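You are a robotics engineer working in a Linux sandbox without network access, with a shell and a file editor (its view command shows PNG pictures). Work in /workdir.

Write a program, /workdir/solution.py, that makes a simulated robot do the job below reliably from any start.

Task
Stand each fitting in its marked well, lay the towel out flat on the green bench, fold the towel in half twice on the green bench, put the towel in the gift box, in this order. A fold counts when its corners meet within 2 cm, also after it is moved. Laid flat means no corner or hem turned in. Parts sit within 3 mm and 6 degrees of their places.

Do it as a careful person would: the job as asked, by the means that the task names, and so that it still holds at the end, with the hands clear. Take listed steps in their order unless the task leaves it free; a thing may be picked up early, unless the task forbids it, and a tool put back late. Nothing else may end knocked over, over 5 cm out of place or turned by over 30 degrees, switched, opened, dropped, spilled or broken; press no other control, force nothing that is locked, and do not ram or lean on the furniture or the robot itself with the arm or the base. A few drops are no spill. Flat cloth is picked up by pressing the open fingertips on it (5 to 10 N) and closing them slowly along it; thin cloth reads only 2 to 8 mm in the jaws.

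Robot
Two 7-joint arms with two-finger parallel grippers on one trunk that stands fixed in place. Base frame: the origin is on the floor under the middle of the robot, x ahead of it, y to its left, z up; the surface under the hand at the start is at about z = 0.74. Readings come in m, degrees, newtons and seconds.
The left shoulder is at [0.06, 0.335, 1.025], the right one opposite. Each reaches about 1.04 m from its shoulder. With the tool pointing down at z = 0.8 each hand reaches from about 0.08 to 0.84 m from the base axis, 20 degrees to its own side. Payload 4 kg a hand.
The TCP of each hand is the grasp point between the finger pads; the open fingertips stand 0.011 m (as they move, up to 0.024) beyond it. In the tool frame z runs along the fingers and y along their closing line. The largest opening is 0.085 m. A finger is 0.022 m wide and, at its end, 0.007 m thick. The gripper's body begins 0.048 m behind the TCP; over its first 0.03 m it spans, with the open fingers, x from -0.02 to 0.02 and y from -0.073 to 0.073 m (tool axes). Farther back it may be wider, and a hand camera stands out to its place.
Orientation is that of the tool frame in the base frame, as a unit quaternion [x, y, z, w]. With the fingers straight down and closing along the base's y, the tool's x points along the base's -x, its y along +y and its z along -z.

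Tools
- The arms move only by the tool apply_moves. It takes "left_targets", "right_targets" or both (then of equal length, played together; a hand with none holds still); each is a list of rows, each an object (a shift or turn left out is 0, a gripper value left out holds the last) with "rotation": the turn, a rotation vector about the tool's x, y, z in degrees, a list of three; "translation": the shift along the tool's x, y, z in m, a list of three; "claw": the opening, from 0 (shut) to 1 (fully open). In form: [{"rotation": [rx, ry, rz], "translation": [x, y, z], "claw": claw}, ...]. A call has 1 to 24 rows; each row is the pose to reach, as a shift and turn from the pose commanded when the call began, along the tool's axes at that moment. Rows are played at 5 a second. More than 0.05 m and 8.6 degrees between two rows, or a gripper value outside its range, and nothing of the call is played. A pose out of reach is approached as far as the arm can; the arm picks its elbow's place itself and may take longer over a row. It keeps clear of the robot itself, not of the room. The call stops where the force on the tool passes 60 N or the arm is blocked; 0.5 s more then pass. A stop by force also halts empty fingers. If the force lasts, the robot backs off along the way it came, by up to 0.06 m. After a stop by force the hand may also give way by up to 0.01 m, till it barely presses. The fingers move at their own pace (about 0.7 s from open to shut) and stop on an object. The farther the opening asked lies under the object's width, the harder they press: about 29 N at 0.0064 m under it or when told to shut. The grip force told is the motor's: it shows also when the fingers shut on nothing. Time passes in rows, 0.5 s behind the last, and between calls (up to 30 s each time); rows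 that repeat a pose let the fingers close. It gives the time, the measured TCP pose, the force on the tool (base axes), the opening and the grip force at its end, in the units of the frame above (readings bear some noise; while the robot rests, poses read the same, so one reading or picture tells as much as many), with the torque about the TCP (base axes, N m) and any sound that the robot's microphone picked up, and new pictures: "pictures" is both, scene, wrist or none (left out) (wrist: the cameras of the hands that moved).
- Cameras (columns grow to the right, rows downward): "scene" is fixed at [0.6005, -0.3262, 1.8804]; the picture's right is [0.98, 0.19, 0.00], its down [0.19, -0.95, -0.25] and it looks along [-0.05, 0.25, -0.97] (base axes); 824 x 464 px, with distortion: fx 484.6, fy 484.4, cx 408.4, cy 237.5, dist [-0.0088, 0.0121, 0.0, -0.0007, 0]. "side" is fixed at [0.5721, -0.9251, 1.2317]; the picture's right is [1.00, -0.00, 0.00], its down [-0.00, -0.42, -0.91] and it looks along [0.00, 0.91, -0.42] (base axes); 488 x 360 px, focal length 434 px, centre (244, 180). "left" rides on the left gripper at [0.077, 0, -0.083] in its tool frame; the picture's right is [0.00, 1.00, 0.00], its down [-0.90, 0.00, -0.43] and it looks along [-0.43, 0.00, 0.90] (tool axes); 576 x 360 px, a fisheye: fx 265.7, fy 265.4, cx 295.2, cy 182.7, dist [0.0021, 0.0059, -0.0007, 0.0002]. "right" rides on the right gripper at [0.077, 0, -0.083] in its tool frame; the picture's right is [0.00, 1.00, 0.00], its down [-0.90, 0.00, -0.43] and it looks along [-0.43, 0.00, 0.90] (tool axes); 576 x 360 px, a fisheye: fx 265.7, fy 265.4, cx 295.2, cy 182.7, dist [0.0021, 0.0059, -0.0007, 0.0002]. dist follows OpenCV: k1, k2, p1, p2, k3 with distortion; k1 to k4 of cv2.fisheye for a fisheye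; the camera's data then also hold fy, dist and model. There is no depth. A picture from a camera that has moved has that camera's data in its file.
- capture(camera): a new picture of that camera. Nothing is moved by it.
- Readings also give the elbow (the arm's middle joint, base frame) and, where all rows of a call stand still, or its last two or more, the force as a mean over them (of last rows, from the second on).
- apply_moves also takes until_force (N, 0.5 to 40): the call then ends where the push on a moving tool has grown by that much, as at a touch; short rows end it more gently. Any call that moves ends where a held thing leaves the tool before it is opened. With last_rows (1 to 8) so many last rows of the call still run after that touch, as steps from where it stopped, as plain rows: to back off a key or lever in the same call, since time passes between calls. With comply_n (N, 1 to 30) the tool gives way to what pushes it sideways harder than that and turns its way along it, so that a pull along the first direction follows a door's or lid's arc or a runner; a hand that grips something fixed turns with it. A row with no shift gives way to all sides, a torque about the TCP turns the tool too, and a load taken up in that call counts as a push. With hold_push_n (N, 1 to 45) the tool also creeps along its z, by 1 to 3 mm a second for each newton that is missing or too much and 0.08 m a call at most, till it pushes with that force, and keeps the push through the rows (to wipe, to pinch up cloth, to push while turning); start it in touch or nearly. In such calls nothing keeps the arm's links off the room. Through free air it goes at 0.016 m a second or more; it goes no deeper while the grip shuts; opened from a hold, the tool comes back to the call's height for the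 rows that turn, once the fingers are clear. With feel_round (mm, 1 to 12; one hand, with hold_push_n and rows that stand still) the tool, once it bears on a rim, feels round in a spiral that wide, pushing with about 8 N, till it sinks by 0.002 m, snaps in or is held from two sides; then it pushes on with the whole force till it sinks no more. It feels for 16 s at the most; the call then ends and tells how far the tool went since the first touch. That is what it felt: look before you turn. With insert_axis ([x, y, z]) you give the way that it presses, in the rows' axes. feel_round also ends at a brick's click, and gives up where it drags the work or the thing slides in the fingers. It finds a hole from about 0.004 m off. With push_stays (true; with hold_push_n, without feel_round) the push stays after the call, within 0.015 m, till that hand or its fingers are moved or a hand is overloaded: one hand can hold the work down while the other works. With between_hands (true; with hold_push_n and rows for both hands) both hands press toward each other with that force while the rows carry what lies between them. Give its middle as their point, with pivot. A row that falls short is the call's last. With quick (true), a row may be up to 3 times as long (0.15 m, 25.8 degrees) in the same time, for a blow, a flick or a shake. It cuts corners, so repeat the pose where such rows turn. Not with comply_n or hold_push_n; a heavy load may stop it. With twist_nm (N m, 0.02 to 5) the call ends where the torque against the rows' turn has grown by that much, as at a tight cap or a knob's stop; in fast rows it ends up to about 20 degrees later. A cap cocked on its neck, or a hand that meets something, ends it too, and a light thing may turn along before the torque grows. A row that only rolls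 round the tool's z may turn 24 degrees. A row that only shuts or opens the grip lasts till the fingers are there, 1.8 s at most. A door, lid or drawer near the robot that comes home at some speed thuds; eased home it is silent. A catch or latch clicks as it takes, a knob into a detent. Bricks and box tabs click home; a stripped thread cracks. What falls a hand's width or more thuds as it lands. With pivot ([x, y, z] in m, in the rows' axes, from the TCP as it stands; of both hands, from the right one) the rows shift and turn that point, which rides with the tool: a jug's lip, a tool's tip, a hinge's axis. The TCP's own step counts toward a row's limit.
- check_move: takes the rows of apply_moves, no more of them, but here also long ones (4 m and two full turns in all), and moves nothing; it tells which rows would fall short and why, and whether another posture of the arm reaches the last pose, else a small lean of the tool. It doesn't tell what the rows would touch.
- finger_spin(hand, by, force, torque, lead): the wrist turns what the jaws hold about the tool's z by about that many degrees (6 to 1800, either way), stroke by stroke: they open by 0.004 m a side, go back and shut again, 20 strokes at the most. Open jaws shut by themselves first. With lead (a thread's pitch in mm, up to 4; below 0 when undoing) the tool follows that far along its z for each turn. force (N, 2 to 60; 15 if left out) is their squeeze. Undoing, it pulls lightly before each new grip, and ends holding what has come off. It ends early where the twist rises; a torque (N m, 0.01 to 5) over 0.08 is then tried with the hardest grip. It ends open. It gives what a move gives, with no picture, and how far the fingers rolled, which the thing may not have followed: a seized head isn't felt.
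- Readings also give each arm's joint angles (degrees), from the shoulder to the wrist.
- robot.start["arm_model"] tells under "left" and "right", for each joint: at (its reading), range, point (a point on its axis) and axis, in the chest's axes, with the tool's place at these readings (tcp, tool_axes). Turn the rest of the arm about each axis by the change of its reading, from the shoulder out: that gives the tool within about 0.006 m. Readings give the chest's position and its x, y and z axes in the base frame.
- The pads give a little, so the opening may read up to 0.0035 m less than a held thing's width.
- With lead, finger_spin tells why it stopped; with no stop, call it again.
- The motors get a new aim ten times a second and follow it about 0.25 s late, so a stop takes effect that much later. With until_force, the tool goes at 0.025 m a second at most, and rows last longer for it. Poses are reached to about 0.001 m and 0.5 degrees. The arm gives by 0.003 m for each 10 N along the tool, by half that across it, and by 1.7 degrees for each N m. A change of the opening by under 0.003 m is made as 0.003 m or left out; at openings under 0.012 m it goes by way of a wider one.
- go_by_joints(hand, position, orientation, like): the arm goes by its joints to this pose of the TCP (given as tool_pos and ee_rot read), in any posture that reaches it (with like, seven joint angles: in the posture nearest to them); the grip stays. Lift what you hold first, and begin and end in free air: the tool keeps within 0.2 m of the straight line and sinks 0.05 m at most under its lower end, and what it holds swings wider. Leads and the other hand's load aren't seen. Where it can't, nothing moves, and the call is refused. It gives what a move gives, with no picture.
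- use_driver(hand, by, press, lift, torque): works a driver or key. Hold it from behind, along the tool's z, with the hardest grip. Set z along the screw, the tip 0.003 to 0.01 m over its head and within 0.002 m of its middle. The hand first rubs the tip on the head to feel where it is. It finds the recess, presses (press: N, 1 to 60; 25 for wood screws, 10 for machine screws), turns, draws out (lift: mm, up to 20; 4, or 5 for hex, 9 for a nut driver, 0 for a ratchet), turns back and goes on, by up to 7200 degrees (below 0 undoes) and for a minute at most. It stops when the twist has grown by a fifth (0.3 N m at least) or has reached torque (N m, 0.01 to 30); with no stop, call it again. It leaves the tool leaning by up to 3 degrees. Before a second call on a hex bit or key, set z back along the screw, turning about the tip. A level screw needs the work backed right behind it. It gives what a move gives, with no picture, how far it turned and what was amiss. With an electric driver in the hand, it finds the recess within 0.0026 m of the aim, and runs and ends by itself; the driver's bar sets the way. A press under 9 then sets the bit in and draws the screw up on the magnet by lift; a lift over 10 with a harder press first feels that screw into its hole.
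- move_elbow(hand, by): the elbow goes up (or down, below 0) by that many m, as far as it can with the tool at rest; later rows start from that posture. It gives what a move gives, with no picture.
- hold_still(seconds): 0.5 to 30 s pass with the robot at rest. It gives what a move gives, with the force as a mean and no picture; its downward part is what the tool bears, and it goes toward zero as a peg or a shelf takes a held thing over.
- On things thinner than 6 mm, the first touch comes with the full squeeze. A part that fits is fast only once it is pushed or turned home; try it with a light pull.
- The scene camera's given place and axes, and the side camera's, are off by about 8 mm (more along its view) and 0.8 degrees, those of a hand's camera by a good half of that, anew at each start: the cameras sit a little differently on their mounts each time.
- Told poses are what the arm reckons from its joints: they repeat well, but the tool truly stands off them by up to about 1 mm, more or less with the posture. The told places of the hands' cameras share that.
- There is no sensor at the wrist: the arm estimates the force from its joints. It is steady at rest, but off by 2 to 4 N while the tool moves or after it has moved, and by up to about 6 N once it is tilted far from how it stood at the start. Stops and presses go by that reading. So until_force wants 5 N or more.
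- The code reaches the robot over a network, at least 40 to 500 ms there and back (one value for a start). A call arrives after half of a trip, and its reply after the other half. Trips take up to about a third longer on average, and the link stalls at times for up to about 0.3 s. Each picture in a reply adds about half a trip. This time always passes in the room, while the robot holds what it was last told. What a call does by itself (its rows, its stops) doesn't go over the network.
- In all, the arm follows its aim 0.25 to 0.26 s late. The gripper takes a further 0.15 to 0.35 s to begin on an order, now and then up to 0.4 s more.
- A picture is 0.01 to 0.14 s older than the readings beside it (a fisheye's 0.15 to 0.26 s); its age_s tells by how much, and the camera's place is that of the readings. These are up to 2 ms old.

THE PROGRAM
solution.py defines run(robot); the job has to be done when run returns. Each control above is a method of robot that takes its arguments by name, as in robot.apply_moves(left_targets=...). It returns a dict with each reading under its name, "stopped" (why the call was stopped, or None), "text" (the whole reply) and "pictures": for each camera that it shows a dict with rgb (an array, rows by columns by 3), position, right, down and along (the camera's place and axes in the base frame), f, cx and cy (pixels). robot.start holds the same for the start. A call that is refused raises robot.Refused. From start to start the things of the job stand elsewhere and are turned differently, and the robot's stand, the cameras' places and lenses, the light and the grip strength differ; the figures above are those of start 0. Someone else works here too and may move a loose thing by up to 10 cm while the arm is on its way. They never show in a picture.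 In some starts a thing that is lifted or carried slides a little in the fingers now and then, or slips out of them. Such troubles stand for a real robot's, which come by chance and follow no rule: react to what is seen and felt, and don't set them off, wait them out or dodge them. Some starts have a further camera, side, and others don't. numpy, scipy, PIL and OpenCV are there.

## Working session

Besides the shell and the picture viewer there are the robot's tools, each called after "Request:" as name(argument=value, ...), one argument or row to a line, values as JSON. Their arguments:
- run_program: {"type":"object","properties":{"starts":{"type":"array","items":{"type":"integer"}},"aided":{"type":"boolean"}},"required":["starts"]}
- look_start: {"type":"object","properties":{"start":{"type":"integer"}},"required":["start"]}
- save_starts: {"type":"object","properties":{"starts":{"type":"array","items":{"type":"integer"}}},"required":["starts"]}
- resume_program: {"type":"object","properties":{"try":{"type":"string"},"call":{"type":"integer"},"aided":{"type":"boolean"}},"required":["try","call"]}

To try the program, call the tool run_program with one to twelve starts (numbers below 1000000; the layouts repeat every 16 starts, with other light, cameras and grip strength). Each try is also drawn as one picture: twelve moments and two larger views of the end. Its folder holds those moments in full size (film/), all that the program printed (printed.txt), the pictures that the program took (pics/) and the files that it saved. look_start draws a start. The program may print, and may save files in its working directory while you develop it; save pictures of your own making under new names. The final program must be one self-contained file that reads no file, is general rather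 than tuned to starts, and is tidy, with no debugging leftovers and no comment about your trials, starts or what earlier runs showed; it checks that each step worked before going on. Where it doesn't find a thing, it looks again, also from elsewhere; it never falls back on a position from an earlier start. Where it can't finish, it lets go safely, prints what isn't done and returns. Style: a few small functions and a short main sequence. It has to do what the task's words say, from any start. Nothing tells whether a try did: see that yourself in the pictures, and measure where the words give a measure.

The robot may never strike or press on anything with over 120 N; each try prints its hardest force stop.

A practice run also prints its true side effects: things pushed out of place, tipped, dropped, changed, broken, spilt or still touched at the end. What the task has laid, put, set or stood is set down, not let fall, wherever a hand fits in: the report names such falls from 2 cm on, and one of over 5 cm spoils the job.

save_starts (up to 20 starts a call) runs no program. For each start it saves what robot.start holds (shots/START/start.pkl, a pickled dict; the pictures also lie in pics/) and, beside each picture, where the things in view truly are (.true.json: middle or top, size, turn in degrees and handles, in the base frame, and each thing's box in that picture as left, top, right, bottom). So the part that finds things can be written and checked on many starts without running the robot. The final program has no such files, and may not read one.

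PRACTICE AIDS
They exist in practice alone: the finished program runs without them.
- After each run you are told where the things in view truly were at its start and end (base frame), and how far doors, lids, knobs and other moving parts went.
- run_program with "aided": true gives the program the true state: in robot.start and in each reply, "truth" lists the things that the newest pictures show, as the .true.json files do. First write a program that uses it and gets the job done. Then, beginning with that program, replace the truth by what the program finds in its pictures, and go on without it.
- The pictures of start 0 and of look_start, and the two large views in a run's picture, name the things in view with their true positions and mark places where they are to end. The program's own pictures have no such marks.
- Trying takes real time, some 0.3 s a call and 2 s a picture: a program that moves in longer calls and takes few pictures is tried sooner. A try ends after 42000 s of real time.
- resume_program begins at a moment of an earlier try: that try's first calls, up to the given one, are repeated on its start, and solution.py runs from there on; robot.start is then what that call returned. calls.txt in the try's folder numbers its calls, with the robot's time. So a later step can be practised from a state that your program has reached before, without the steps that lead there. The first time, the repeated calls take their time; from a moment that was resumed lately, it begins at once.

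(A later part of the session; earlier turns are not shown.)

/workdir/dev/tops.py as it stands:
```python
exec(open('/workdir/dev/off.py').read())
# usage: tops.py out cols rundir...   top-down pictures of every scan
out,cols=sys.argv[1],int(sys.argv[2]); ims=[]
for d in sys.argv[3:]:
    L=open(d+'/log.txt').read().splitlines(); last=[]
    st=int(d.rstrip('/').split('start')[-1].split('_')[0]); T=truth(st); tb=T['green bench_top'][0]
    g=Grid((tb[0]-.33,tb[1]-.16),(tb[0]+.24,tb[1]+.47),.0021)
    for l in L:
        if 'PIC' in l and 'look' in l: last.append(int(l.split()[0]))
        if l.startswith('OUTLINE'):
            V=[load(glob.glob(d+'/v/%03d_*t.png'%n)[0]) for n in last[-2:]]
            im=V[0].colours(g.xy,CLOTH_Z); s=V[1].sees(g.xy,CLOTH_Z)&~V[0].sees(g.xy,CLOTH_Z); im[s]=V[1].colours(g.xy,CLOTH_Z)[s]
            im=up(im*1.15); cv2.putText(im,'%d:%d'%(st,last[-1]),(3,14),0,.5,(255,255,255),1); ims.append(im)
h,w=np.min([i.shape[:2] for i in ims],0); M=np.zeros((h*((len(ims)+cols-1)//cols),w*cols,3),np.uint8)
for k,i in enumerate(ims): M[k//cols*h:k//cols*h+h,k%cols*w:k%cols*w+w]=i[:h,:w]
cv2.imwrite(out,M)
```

Request:
run_program(
  starts=[0,1,2,3,4,5,7,8,11,13,14,15],
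  aided=true,
)

```text
start 0: the program ran to its end; ended at 784 s after 366 calls; force stops 0; side effects: none; picture: runs/008_start0/film.png
truly, at the start (base frame, m): bath plug middle [0.707, 0.07, 0.757], turned -26.0 degrees; drain strainer middle [0.691, -0.107, 0.758], turned 112.0 degrees; suction hook middle [0.777, -0.276, 0.759], turned -121.0 degrees; suction hook middle [0.761, -0.069, 0.759], turned 162.0 degrees; towel middle [0.485, 0.258, 0.765], its own corners [[0.466, 0.373, 0.743], [0.498, 0.294, 0.743], [0.605, 0.2, 0.746], [0.473, 0.363, 0.761]], 20% lying open; green bench top [0.585, 0.07, 0.74], turned -90.0 degrees; gift box top [0.445, -0.108, 0.744], turned -90.0 degrees; gift box middle [0.445, -0.145, 0.757], turned -90.0 degrees
truly, at the end (base frame, m): bath plug middle [0.352, -0.239, 0.761], turned -100.0 degrees; drain strainer middle [0.412, -0.24, 0.762], turned 78.0 degrees; suction hook middle [0.53, -0.24, 0.763], turned -114.0 degrees; suction hook middle [0.471, -0.24, 0.763], turned 154.0 degrees; towel middle [0.435, -0.115, 0.756], its own corners [[0.539, -0.076, 0.747], [0.54, -0.05, 0.748], [0.545, -0.071, 0.762], [0.513, -0.047, 0.765]], 28% lying open; green bench top [0.585, 0.07, 0.74], turned -90.0 degrees; gift box top [0.445, -0.108, 0.744], turned -90.0 degrees; gift box middle [0.445, -0.145, 0.757], turned -90.0 degrees

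start 1: the program ran to its end; ended at 614 s after 315 calls; force stops 0; side effects: none; picture: runs/008_start1/film.png
truly, at the start (base frame, m): bath plug middle [0.747, -0.232, 0.757], turned 98.0 degrees; drain strainer middle [0.648, -0.079, 0.758], turned -112.0 degrees; suction hook middle [0.728, -0.123, 0.759], turned 32.0 degrees; suction hook middle [0.71, -0.322, 0.759], turned -139.0 degrees; towel middle [0.406, 0.135, 0.771], its own corners [[0.311, 0.205, 0.753], [0.41, 0.173, 0.743], [0.518, 0.165, 0.743], [0.346, 0.204, 0.762]], 19% lying open; green bench top [0.535, 0.02, 0.74], turned -90.0 degrees; gift box top [0.395, -0.158, 0.744], turned -90.0 degrees; gift box middle [0.395, -0.195, 0.757], turned -90.0 degrees
truly, at the end (base frame, m): bath plug middle [0.303, -0.289, 0.761], turned 10.0 degrees; drain strainer middle [0.363, -0.287, 0.762], turned 174.0 degrees; suction hook middle [0.481, -0.289, 0.763], turned 21.0 degrees; suction hook middle [0.422, -0.288, 0.763], turned -163.0 degrees; towel middle [0.393, -0.166, 0.756], its own corners [[0.508, -0.146, 0.747], [0.494, -0.115, 0.748], [0.482, -0.095, 0.747], [0.51, -0.145, 0.77]], 29% lying open; green bench top [0.535, 0.02, 0.74], turned -90.0 degrees; gift box top [0.395, -0.158, 0.744], turned -90.0 degrees; gift box middle [0.395, -0.195, 0.757], turned -90.0 degrees

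start 2: the program ran to its end; ended at 638 s after 337 calls; force stops 0; side effects: none; picture: runs/008_start2/film.png
truly, at the start (base frame, m): bath plug middle [0.523, -0.317, 0.757], turned 5.0 degrees; drain strainer middle [0.533, -0.138, 0.758], turned -120.0 degrees; suction hook middle [0.539, -0.009, 0.759], turned 90.0 degrees; suction hook middle [0.602, -0.302, 0.759], turned 143.0 degrees; towel middle [0.356, 0.125, 0.768], its own corners [[0.334, 0.23, 0.743], [0.366, 0.154, 0.743], [0.461, 0.036, 0.743], [0.37, 0.212, 0.75]], 19% lying open; green bench top [0.485, 0.02, 0.74], turned -90.0 degrees; gift box top [0.345, -0.158, 0.744], turned -90.0 degrees; gift box middle [0.345, -0.195, 0.757], turned -90.0 degrees
truly, at the end (base frame, m): bath plug middle [0.252, -0.29, 0.761], turned -105.0 degrees; drain strainer middle [0.312, -0.29, 0.762], turned 138.0 degrees; suction hook middle [0.374, -0.29, 0.763], turned 3.0 degrees; suction hook middle [0.431, -0.289, 0.763], turned 114.0 degrees; towel middle [0.616, 0.144, 0.748], its own corners [[0.497, 0.2, 0.743], [0.558, 0.306, 0.743], [0.46, 0.081, 0.744], [0.684, -0.083, 0.745]], 57% lying open; green bench top [0.485, 0.02, 0.74], turned -90.0 degrees; gift box top [0.345, -0.158, 0.744], turned -90.0 degrees; gift box middle [0.345, -0.195, 0.757], turned -90.0 degrees
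FAILED the towel isn't flat

start 3: the program ran to its end; ended at 749 s after 355 calls; force stops 0; side effects: none; picture: runs/008_start3/film.png
truly, at the start (base frame, m): bath plug middle [0.545, -0.243, 0.757], turned 0.0 degrees; drain strainer middle [0.576, -0.017, 0.758], turned 106.0 degrees; suction hook middle [0.574, -0.153, 0.759], turned -145.0 degrees; suction hook middle [0.704, -0.162, 0.759], turned -70.0 degrees; towel middle [0.426, 0.246, 0.772], its own corners [[0.333, 0.313, 0.748], [0.438, 0.29, 0.743], [0.534, 0.273, 0.743], [0.37, 0.324, 0.761]], 19% lying open; green bench top [0.485, 0.07, 0.74], turned -90.0 degrees; gift box top [0.345, -0.108, 0.744], turned -90.0 degrees; gift box middle [0.345, -0.145, 0.757], turned -90.0 degrees
truly, at the end (base frame, m): bath plug middle [0.252, -0.238, 0.761], turned 105.0 degrees; drain strainer middle [0.312, -0.237, 0.762], turned 5.0 degrees; suction hook middle [0.371, -0.238, 0.763], turned 152.0 degrees; suction hook middle [0.43, -0.237, 0.763], turned -132.0 degrees; towel middle [0.41, 0.288, 0.748], its own corners [[0.557, 0.483, 0.749], [0.305, 0.396, 0.745], [0.338, 0.054, 0.75], [0.414, 0.312, 0.743]], 49% lying open; green bench top [0.485, 0.07, 0.74], turned -90.0 degrees; gift box top [0.345, -0.107, 0.744], turned -90.0 degrees; gift box middle [0.345, -0.144, 0.757], turned -90.0 degrees; banded plush roll middle [0.535, -0.65, 0.767], turned 0.0 degrees
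FAILED the towel isn't flat

start 4: the program ran to its end; ended at 692 s after 377 calls; force stops 0; side effects: none; picture: runs/008_start4/film.png
truly, at the start (base frame, m): bath plug middle [0.692, 0.077, 0.757], turned -51.0 degrees; drain strainer middle [0.64, -0.077, 0.758], turned -99.0 degrees; suction hook middle [0.7, -0.19, 0.759], turned -103.0 degrees; suction hook middle [0.645, -0.291, 0.759], turned -110.0 degrees; towel middle [0.442, 0.174, 0.768], its own corners [[0.346, 0.248, 0.753], [0.447, 0.217, 0.743], [0.552, 0.208, 0.743], [0.385, 0.253, 0.761]], 19% lying open; green bench top [0.585, 0.02, 0.74], turned -90.0 degrees; gift box top [0.445, -0.158, 0.744], turned -90.0 degrees; gift box middle [0.445, -0.195, 0.757], turned -90.0 degrees
truly, at the end (base frame, m): bath plug middle [0.352, -0.288, 0.761], turned -14.0 degrees; drain strainer middle [0.412, -0.289, 0.762], turned -86.0 degrees; suction hook middle [0.473, -0.288, 0.763], turned -110.0 degrees; suction hook middle [0.531, -0.288, 0.763], turned -110.0 degrees; towel middle [0.438, 0.167, 0.746], its own corners [[0.59, 0.347, 0.743], [0.317, 0.358, 0.745], [0.325, -0.01, 0.743], [0.469, 0.025, 0.747]], 84% lying open; green bench top [0.585, 0.02, 0.74], turned -90.0 degrees; gift box top [0.445, -0.158, 0.744], turned -90.0 degrees; gift box middle [0.445, -0.195, 0.757], turned -90.0 degrees
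FAILED the towel isn't flat

start 5: the program ran to its end; ended at 312 s after 153 calls; force stops 0; side effects: none; picture: runs/008_start5/film.png
truly, at the start (base frame, m): bath plug middle [0.57, -0.116, 0.757], turned 45.0 degrees; drain strainer middle [0.643, -0.358, 0.758], turned -65.0 degrees; suction hook middle [0.676, -0.072, 0.759], turned -123.0 degrees; suction hook middle [0.585, -0.293, 0.759], turned 91.0 degrees; towel middle [0.423, 0.106, 0.763], its own corners [[0.371, 0.215, 0.755], [0.428, 0.147, 0.745], [0.566, 0.056, 0.748], [0.399, 0.171, 0.783]], 24% lying open; green bench top [0.485, 0.02, 0.74], turned -90.0 degrees; gift box top [0.345, -0.158, 0.744], turned -90.0 degrees; gift box middle [0.345, -0.195, 0.757], turned -90.0 degrees
truly, at the end (base frame, m): bath plug middle [0.252, -0.288, 0.761], turned -52.0 degrees; drain strainer middle [0.312, -0.289, 0.762], turned -143.0 degrees; suction hook middle [0.614, -0.09, 0.754], turned -50.0 degrees; suction hook middle [0.371, -0.288, 0.763], turned 34.0 degrees; towel middle [0.423, 0.106, 0.763], its own corners [[0.371, 0.215, 0.755], [0.428, 0.147, 0.745], [0.566, 0.056, 0.748], [0.399, 0.171, 0.783]], 24% lying open; green bench top [0.485, 0.02, 0.74], turned -90.0 degrees; gift box top [0.345, -0.158, 0.744], turned -90.0 degrees; gift box middle [0.345, -0.195, 0.757], turned -90.0 degrees
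FAILED the hook isn't in its well

start 7: the program ran to its end; ended at 635 s after 320 calls; force stops 0; side effects: none; picture: runs/008_start7/film.png
truly, at the start (base frame, m): bath plug middle [0.589, 0.092, 0.757], turned 49.0 degrees; drain strainer middle [0.712, -0.037, 0.758], turned -49.0 degrees; suction hook middle [0.669, 0.057, 0.759], turned 3.0 degrees; suction hook middle [0.709, -0.173, 0.759], turned 51.0 degrees; towel middle [0.505, 0.227, 0.766], its own corners [[0.466, 0.329, 0.752], [0.51, 0.259, 0.745], [0.649, 0.183, 0.75], [0.473, 0.296, 0.779]], 22% lying open; green bench top [0.635, 0.12, 0.74], turned -90.0 degrees; gift box top [0.495, -0.058, 0.744], turned -90.0 degrees; gift box middle [0.495, -0.095, 0.757], turned -90.0 degrees
truly, at the end (base frame, m): bath plug middle [0.402, -0.189, 0.761], turned 4.0 degrees; drain strainer middle [0.461, -0.189, 0.762], turned -53.0 degrees; suction hook middle [0.521, -0.189, 0.763], turned -12.0 degrees; suction hook middle [0.581, -0.188, 0.763], turned 53.0 degrees; towel middle [0.486, -0.062, 0.756], its own corners [[0.594, -0.023, 0.76], [0.581, -0.008, 0.77], [0.59, -0.018, 0.747], [0.596, -0.02, 0.753]], 26% lying open; green bench top [0.635, 0.12, 0.74], turned -90.0 degrees; gift box top [0.495, -0.058, 0.744], turned -90.0 degrees; gift box middle [0.495, -0.095, 0.757], turned -90.0 degrees

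start 8: the program ran to its end; ended at 852 s after 427 calls; force stops 0; side effects: none; picture: runs/008_start8/film.png
truly, at the start (base frame, m): bath plug middle [0.648, 0.031, 0.757], turned -93.0 degrees; drain strainer middle [0.557, -0.078, 0.758], turned -97.0 degrees; suction hook middle [0.65, -0.161, 0.759], turned 119.0 degrees; suction hook middle [0.652, -0.375, 0.759], turned -91.0 degrees; towel middle [0.391, 0.192, 0.764], its own corners [[0.339, 0.301, 0.752], [0.401, 0.225, 0.743], [0.519, 0.104, 0.751], [0.382, 0.27, 0.767]], 22% lying open; green bench top [0.485, 0.02, 0.74], turned -90.0 degrees; gift box top [0.345, -0.158, 0.744], turned -90.0 degrees; gift box middle [0.345, -0.195, 0.757], turned -90.0 degrees
truly, at the end (base frame, m): bath plug middle [0.253, -0.288, 0.761], turned 159.0 degrees; drain strainer middle [0.312, -0.288, 0.762], turned 159.0 degrees; suction hook middle [0.373, -0.288, 0.763], turned 53.0 degrees; suction hook middle [0.43, -0.287, 0.763], turned -106.0 degrees; towel middle [0.339, -0.164, 0.755], its own corners [[0.462, -0.153, 0.75], [0.43, -0.079, 0.747], [0.42, -0.092, 0.747], [0.451, -0.166, 0.747]], 31% lying open; green bench top [0.485, 0.02, 0.74], turned -90.0 degrees; gift box top [0.345, -0.157, 0.744], turned -90.0 degrees; gift box middle [0.345, -0.194, 0.757], turned -90.0 degrees

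start 11: the program ran to its end; ended at 197 s after 91 calls; force stops 0; side effects: none; picture: runs/008_start11/film.png
truly, at the start (base frame, m): bath plug middle [0.516, 0.043, 0.757], turned -132.0 degrees; drain strainer middle [0.625, 0.014, 0.758], turned -92.0 degrees; suction hook middle [0.688, -0.246, 0.759], turned -13.0 degrees; suction hook middle [0.734, -0.105, 0.759], turned 48.0 degrees; towel middle [0.4, 0.251, 0.764], its own corners [[0.345, 0.358, 0.758], [0.413, 0.284, 0.744], [0.527, 0.159, 0.752], [0.394, 0.315, 0.772]], 23% lying open; green bench top [0.535, 0.07, 0.74], turned -90.0 degrees; gift box top [0.395, -0.108, 0.744], turned -90.0 degrees; gift box middle [0.395, -0.145, 0.757], turned -90.0 degrees
truly, at the end (base frame, m): bath plug middle [0.455, -0.044, 0.758], turned 170.0 degrees; drain strainer middle [0.625, 0.014, 0.758], turned -92.0 degrees; suction hook middle [0.688, -0.246, 0.759], turned -13.0 degrees; suction hook middle [0.734, -0.105, 0.759], turned 48.0 degrees; towel middle [0.4, 0.251, 0.764], its own corners [[0.345, 0.358, 0.758], [0.413, 0.284, 0.744], [0.527, 0.159, 0.752], [0.394, 0.315, 0.772]], 23% lying open; green bench top [0.535, 0.07, 0.74], turned -90.0 degrees; gift box top [0.395, -0.108, 0.744], turned -90.0 degrees; gift box middle [0.395, -0.145, 0.757], turned -90.0 degrees
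FAILED the plug isn't in its well

start 13: the program ran to its end; ended at 630 s after 306 calls; force stops 0; side effects: none; picture: runs/008_start13/film.png
truly, at the start (base frame, m): bath plug middle [0.629, -0.171, 0.757], turned 11.0 degrees; drain strainer middle [0.663, 0.081, 0.758], turned -82.0 degrees; suction hook middle [0.797, -0.27, 0.759], turned 164.0 degrees; suction hook middle [0.68, 0.005, 0.759], turned -82.0 degrees; towel middle [0.52, 0.265, 0.765], its own corners [[0.51, 0.377, 0.744], [0.534, 0.3, 0.744], [0.635, 0.181, 0.747], [0.511, 0.37, 0.757]], 20% lying open; green bench top [0.585, 0.07, 0.74], turned -90.0 degrees; gift box top [0.445, -0.108, 0.744], turned -90.0 degrees; gift box middle [0.445, -0.145, 0.757], turned -90.0 degrees
truly, at the end (base frame, m): bath plug middle [0.352, -0.239, 0.761], turned -38.0 degrees; drain strainer middle [0.411, -0.239, 0.762], turned -131.0 degrees; suction hook middle [0.529, -0.24, 0.763], turned 168.0 degrees; suction hook middle [0.472, -0.24, 0.763], turned -100.0 degrees; towel middle [0.455, 0.232, 0.745], its own corners [[0.315, 0.411, 0.749], [0.588, 0.424, 0.744], [0.523, 0.057, 0.743], [0.317, 0.055, 0.744]], 87% lying open; green bench top [0.585, 0.07, 0.74], turned -90.0 degrees; gift box top [0.445, -0.109, 0.744], turned -90.0 degrees; gift box middle [0.445, -0.146, 0.757], turned -90.0 degrees
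FAILED the towel isn't flat

start 14: the program ran to its end; ended at 729 s after 366 calls; force stops 0; side effects: none; picture: runs/008_start14/film.png
truly, at the start (base frame, m): bath plug middle [0.636, -0.016, 0.757], turned -62.0 degrees; drain strainer middle [0.807, -0.262, 0.758], turned 7.0 degrees; suction hook middle [0.719, -0.023, 0.759], turned 145.0 degrees; suction hook middle [0.685, -0.107, 0.759], turned 148.0 degrees; towel middle [0.527, 0.107, 0.766], its own corners [[0.449, 0.195, 0.754], [0.541, 0.142, 0.743], [0.653, 0.102, 0.743], [0.497, 0.196, 0.756]], 20% lying open; green bench top [0.635, 0.02, 0.74], turned -90.0 degrees; gift box top [0.495, -0.158, 0.744], turned -90.0 degrees; gift box middle [0.495, -0.195, 0.757], turned -90.0 degrees
truly, at the end (base frame, m): bath plug middle [0.403, -0.29, 0.761], turned -137.0 degrees; drain strainer middle [0.462, -0.289, 0.762], turned 8.0 degrees; suction hook middle [0.581, -0.289, 0.763], turned 125.0 degrees; suction hook middle [0.522, -0.289, 0.763], turned 133.0 degrees; towel middle [0.487, -0.162, 0.756], its own corners [[0.568, -0.083, 0.751], [0.61, -0.164, 0.76], [0.609, -0.154, 0.747], [0.571, -0.088, 0.747]], 31% lying open; green bench top [0.635, 0.02, 0.74], turned -90.0 degrees; gift box top [0.495, -0.158, 0.744], turned -90.0 degrees; gift box middle [0.495, -0.195, 0.757], turned -90.0 degrees

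start 15: the program ran to its end; ended at 805 s after 419 calls; force stops 0; side effects: none; picture: runs/008_start15/film.png
truly, at the start (base frame, m): bath plug middle [0.584, -0.041, 0.757], turned -67.0 degrees; drain strainer middle [0.621, 0.132, 0.758], turned 148.0 degrees; suction hook middle [0.472, 0.042, 0.759], turned 46.0 degrees; suction hook middle [0.599, -0.18, 0.759], turned 157.0 degrees; towel middle [0.464, 0.247, 0.765], its own corners [[0.439, 0.353, 0.743], [0.474, 0.279, 0.743], [0.581, 0.171, 0.743], [0.465, 0.353, 0.743]], 21% lying open; green bench top [0.535, 0.07, 0.74], turned -90.0 degrees; gift box top [0.395, -0.108, 0.744], turned -90.0 degrees; gift box middle [0.395, -0.145, 0.757], turned -90.0 degrees
truly, at the end (base frame, m): bath plug middle [0.302, -0.239, 0.761], turned -165.0 degrees; drain strainer middle [0.362, -0.24, 0.762], turned 61.0 degrees; suction hook middle [0.479, -0.239, 0.763], turned 17.0 degrees; suction hook middle [0.421, -0.239, 0.763], turned 125.0 degrees; towel middle [0.384, -0.104, 0.756], its own corners [[0.483, -0.054, 0.76], [0.467, -0.042, 0.761], [0.488, -0.052, 0.747], [0.491, -0.042, 0.754]], 26% lying open; green bench top [0.535, 0.07, 0.74], turned -90.0 degrees; gift box top [0.395, -0.108, 0.744], turned -90.0 degrees; gift box middle [0.395, -0.145, 0.757], turned -90.0 degrees
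```

```bash
cd /workdir/dev; cat > sm.sh <<'E'
#!/bin/bash
for d in "$@"; do echo -n "== ${d##*start}: "; grep -E 'MISHAP|SPAN|OUTLINE|STATE|TIP|CORNER|REFUSED|held thing left' $d/log.txt | awk '{ if ($1=="OUTLINE") printf "%s ", substr($3,2,3); else if ($1=="SPAN") printf "S%.2f ", $2; else if ($1=="MISHAP") printf "[%s] ", substr($0,8); else if ($1=="STATE") printf "<%s %s> ", $2,$3; else if (index($0,"held thing")) printf "{slip %s %s} ",$1,$3; else printf "%s ", substr($1,1,1)} END {print ""}'; done
E
chmod +x sm.sh; ./sm.sh ../runs/008_start*; ls -l --time-style=+%T ../runs/008_start8/log.txt; python3 tops.py /tmp/a.png 10 ../runs/008_start{0,1,2,3,4,13}
```

```text
== 0: <fit 84> .19 T S0.25 .25 .28 T S0.29 .49 .49 T S0.41 .63 C .79 C C .98 <flat 288> .51 <fold1 314> .27 <fold2 339> {slip 343 pinch<pinch_across} .28 
== 1: <fit 84> .18 T S0.19 .31 T S0.38 .69 .71 C C .96 C C .98 <flat 236> .51 <fold1 262> .29 <fold2 287> .30 
== 11: {slip 55 stand_fitting<stand_fittings} 
== 13: <fit 86> .18 T S0.26 .21 .24 T S0.27 .49 .52 T S0.37 .58 C .55 T S0.40 .58 C .85 
== 14: <fit 89> .20 T S0.18 .41 T S0.28 .31 .34 T S0.41 .54 C .83 C C .97 <flat 289> .51 <fold1 315> .29 <fold2 340> .31 
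== 15: <fit 89> .19 T S0.23 .32 T S0.34 .44 .45 T S0.40 .45 C .91 C {slip 246 lift<pinch} [the pinch took no cloth] .90 C C .97 C C .98 C C .99 <flat 341> .50 <fold1 367> .27 <fold2 392> .28 
== 2: <fit 89> .18 T S0.20 .30 T S0.42 .54 C .42 T {slip 211 pinch<pinch_tip} S0.42 .54 .55 T S0.43 .54 .56 T S0.43 .54 .56 
== 3: <fit 88> .18 T [the hanging corner wasn't caught] .17 T S0.37 .33 .36 T S0.39 .41 .40 T S0.37 .57 C .44 T {slip 299 pinch<pinch_tip} S0.42 .45 C .46 
== 4: <fit 88> .19 T S0.16 .32 T [the hanging corner wasn't caught] .21 T S0.36 .31 .31 T S0.41 .44 C .76 T S0.41 .54 C .83 
== 5: {slip 31 pick_fitting<stand_fitting} {slip 92 stand_fitting<stand_fittings} 
== 7: <fit 90> .19 T S0.44 .46 C .82 T S0.42 .46 C .91 C C .98 <flat 243> .51 <fold1 269> .27 <fold2 294> .28 
== 8: <fit 84> .21 T S0.44 .39 .38 T S0.37 .49 C .82 T S0.42 .45 C .78 T S0.44 .44 C .93 C C .98 <flat 348> .51 <fold1 374> .29 <fold2 399> .32 
-rw-r--r-- 1 agent agent 57804 20:09:06 ../runs/008_start8/log.txt
```

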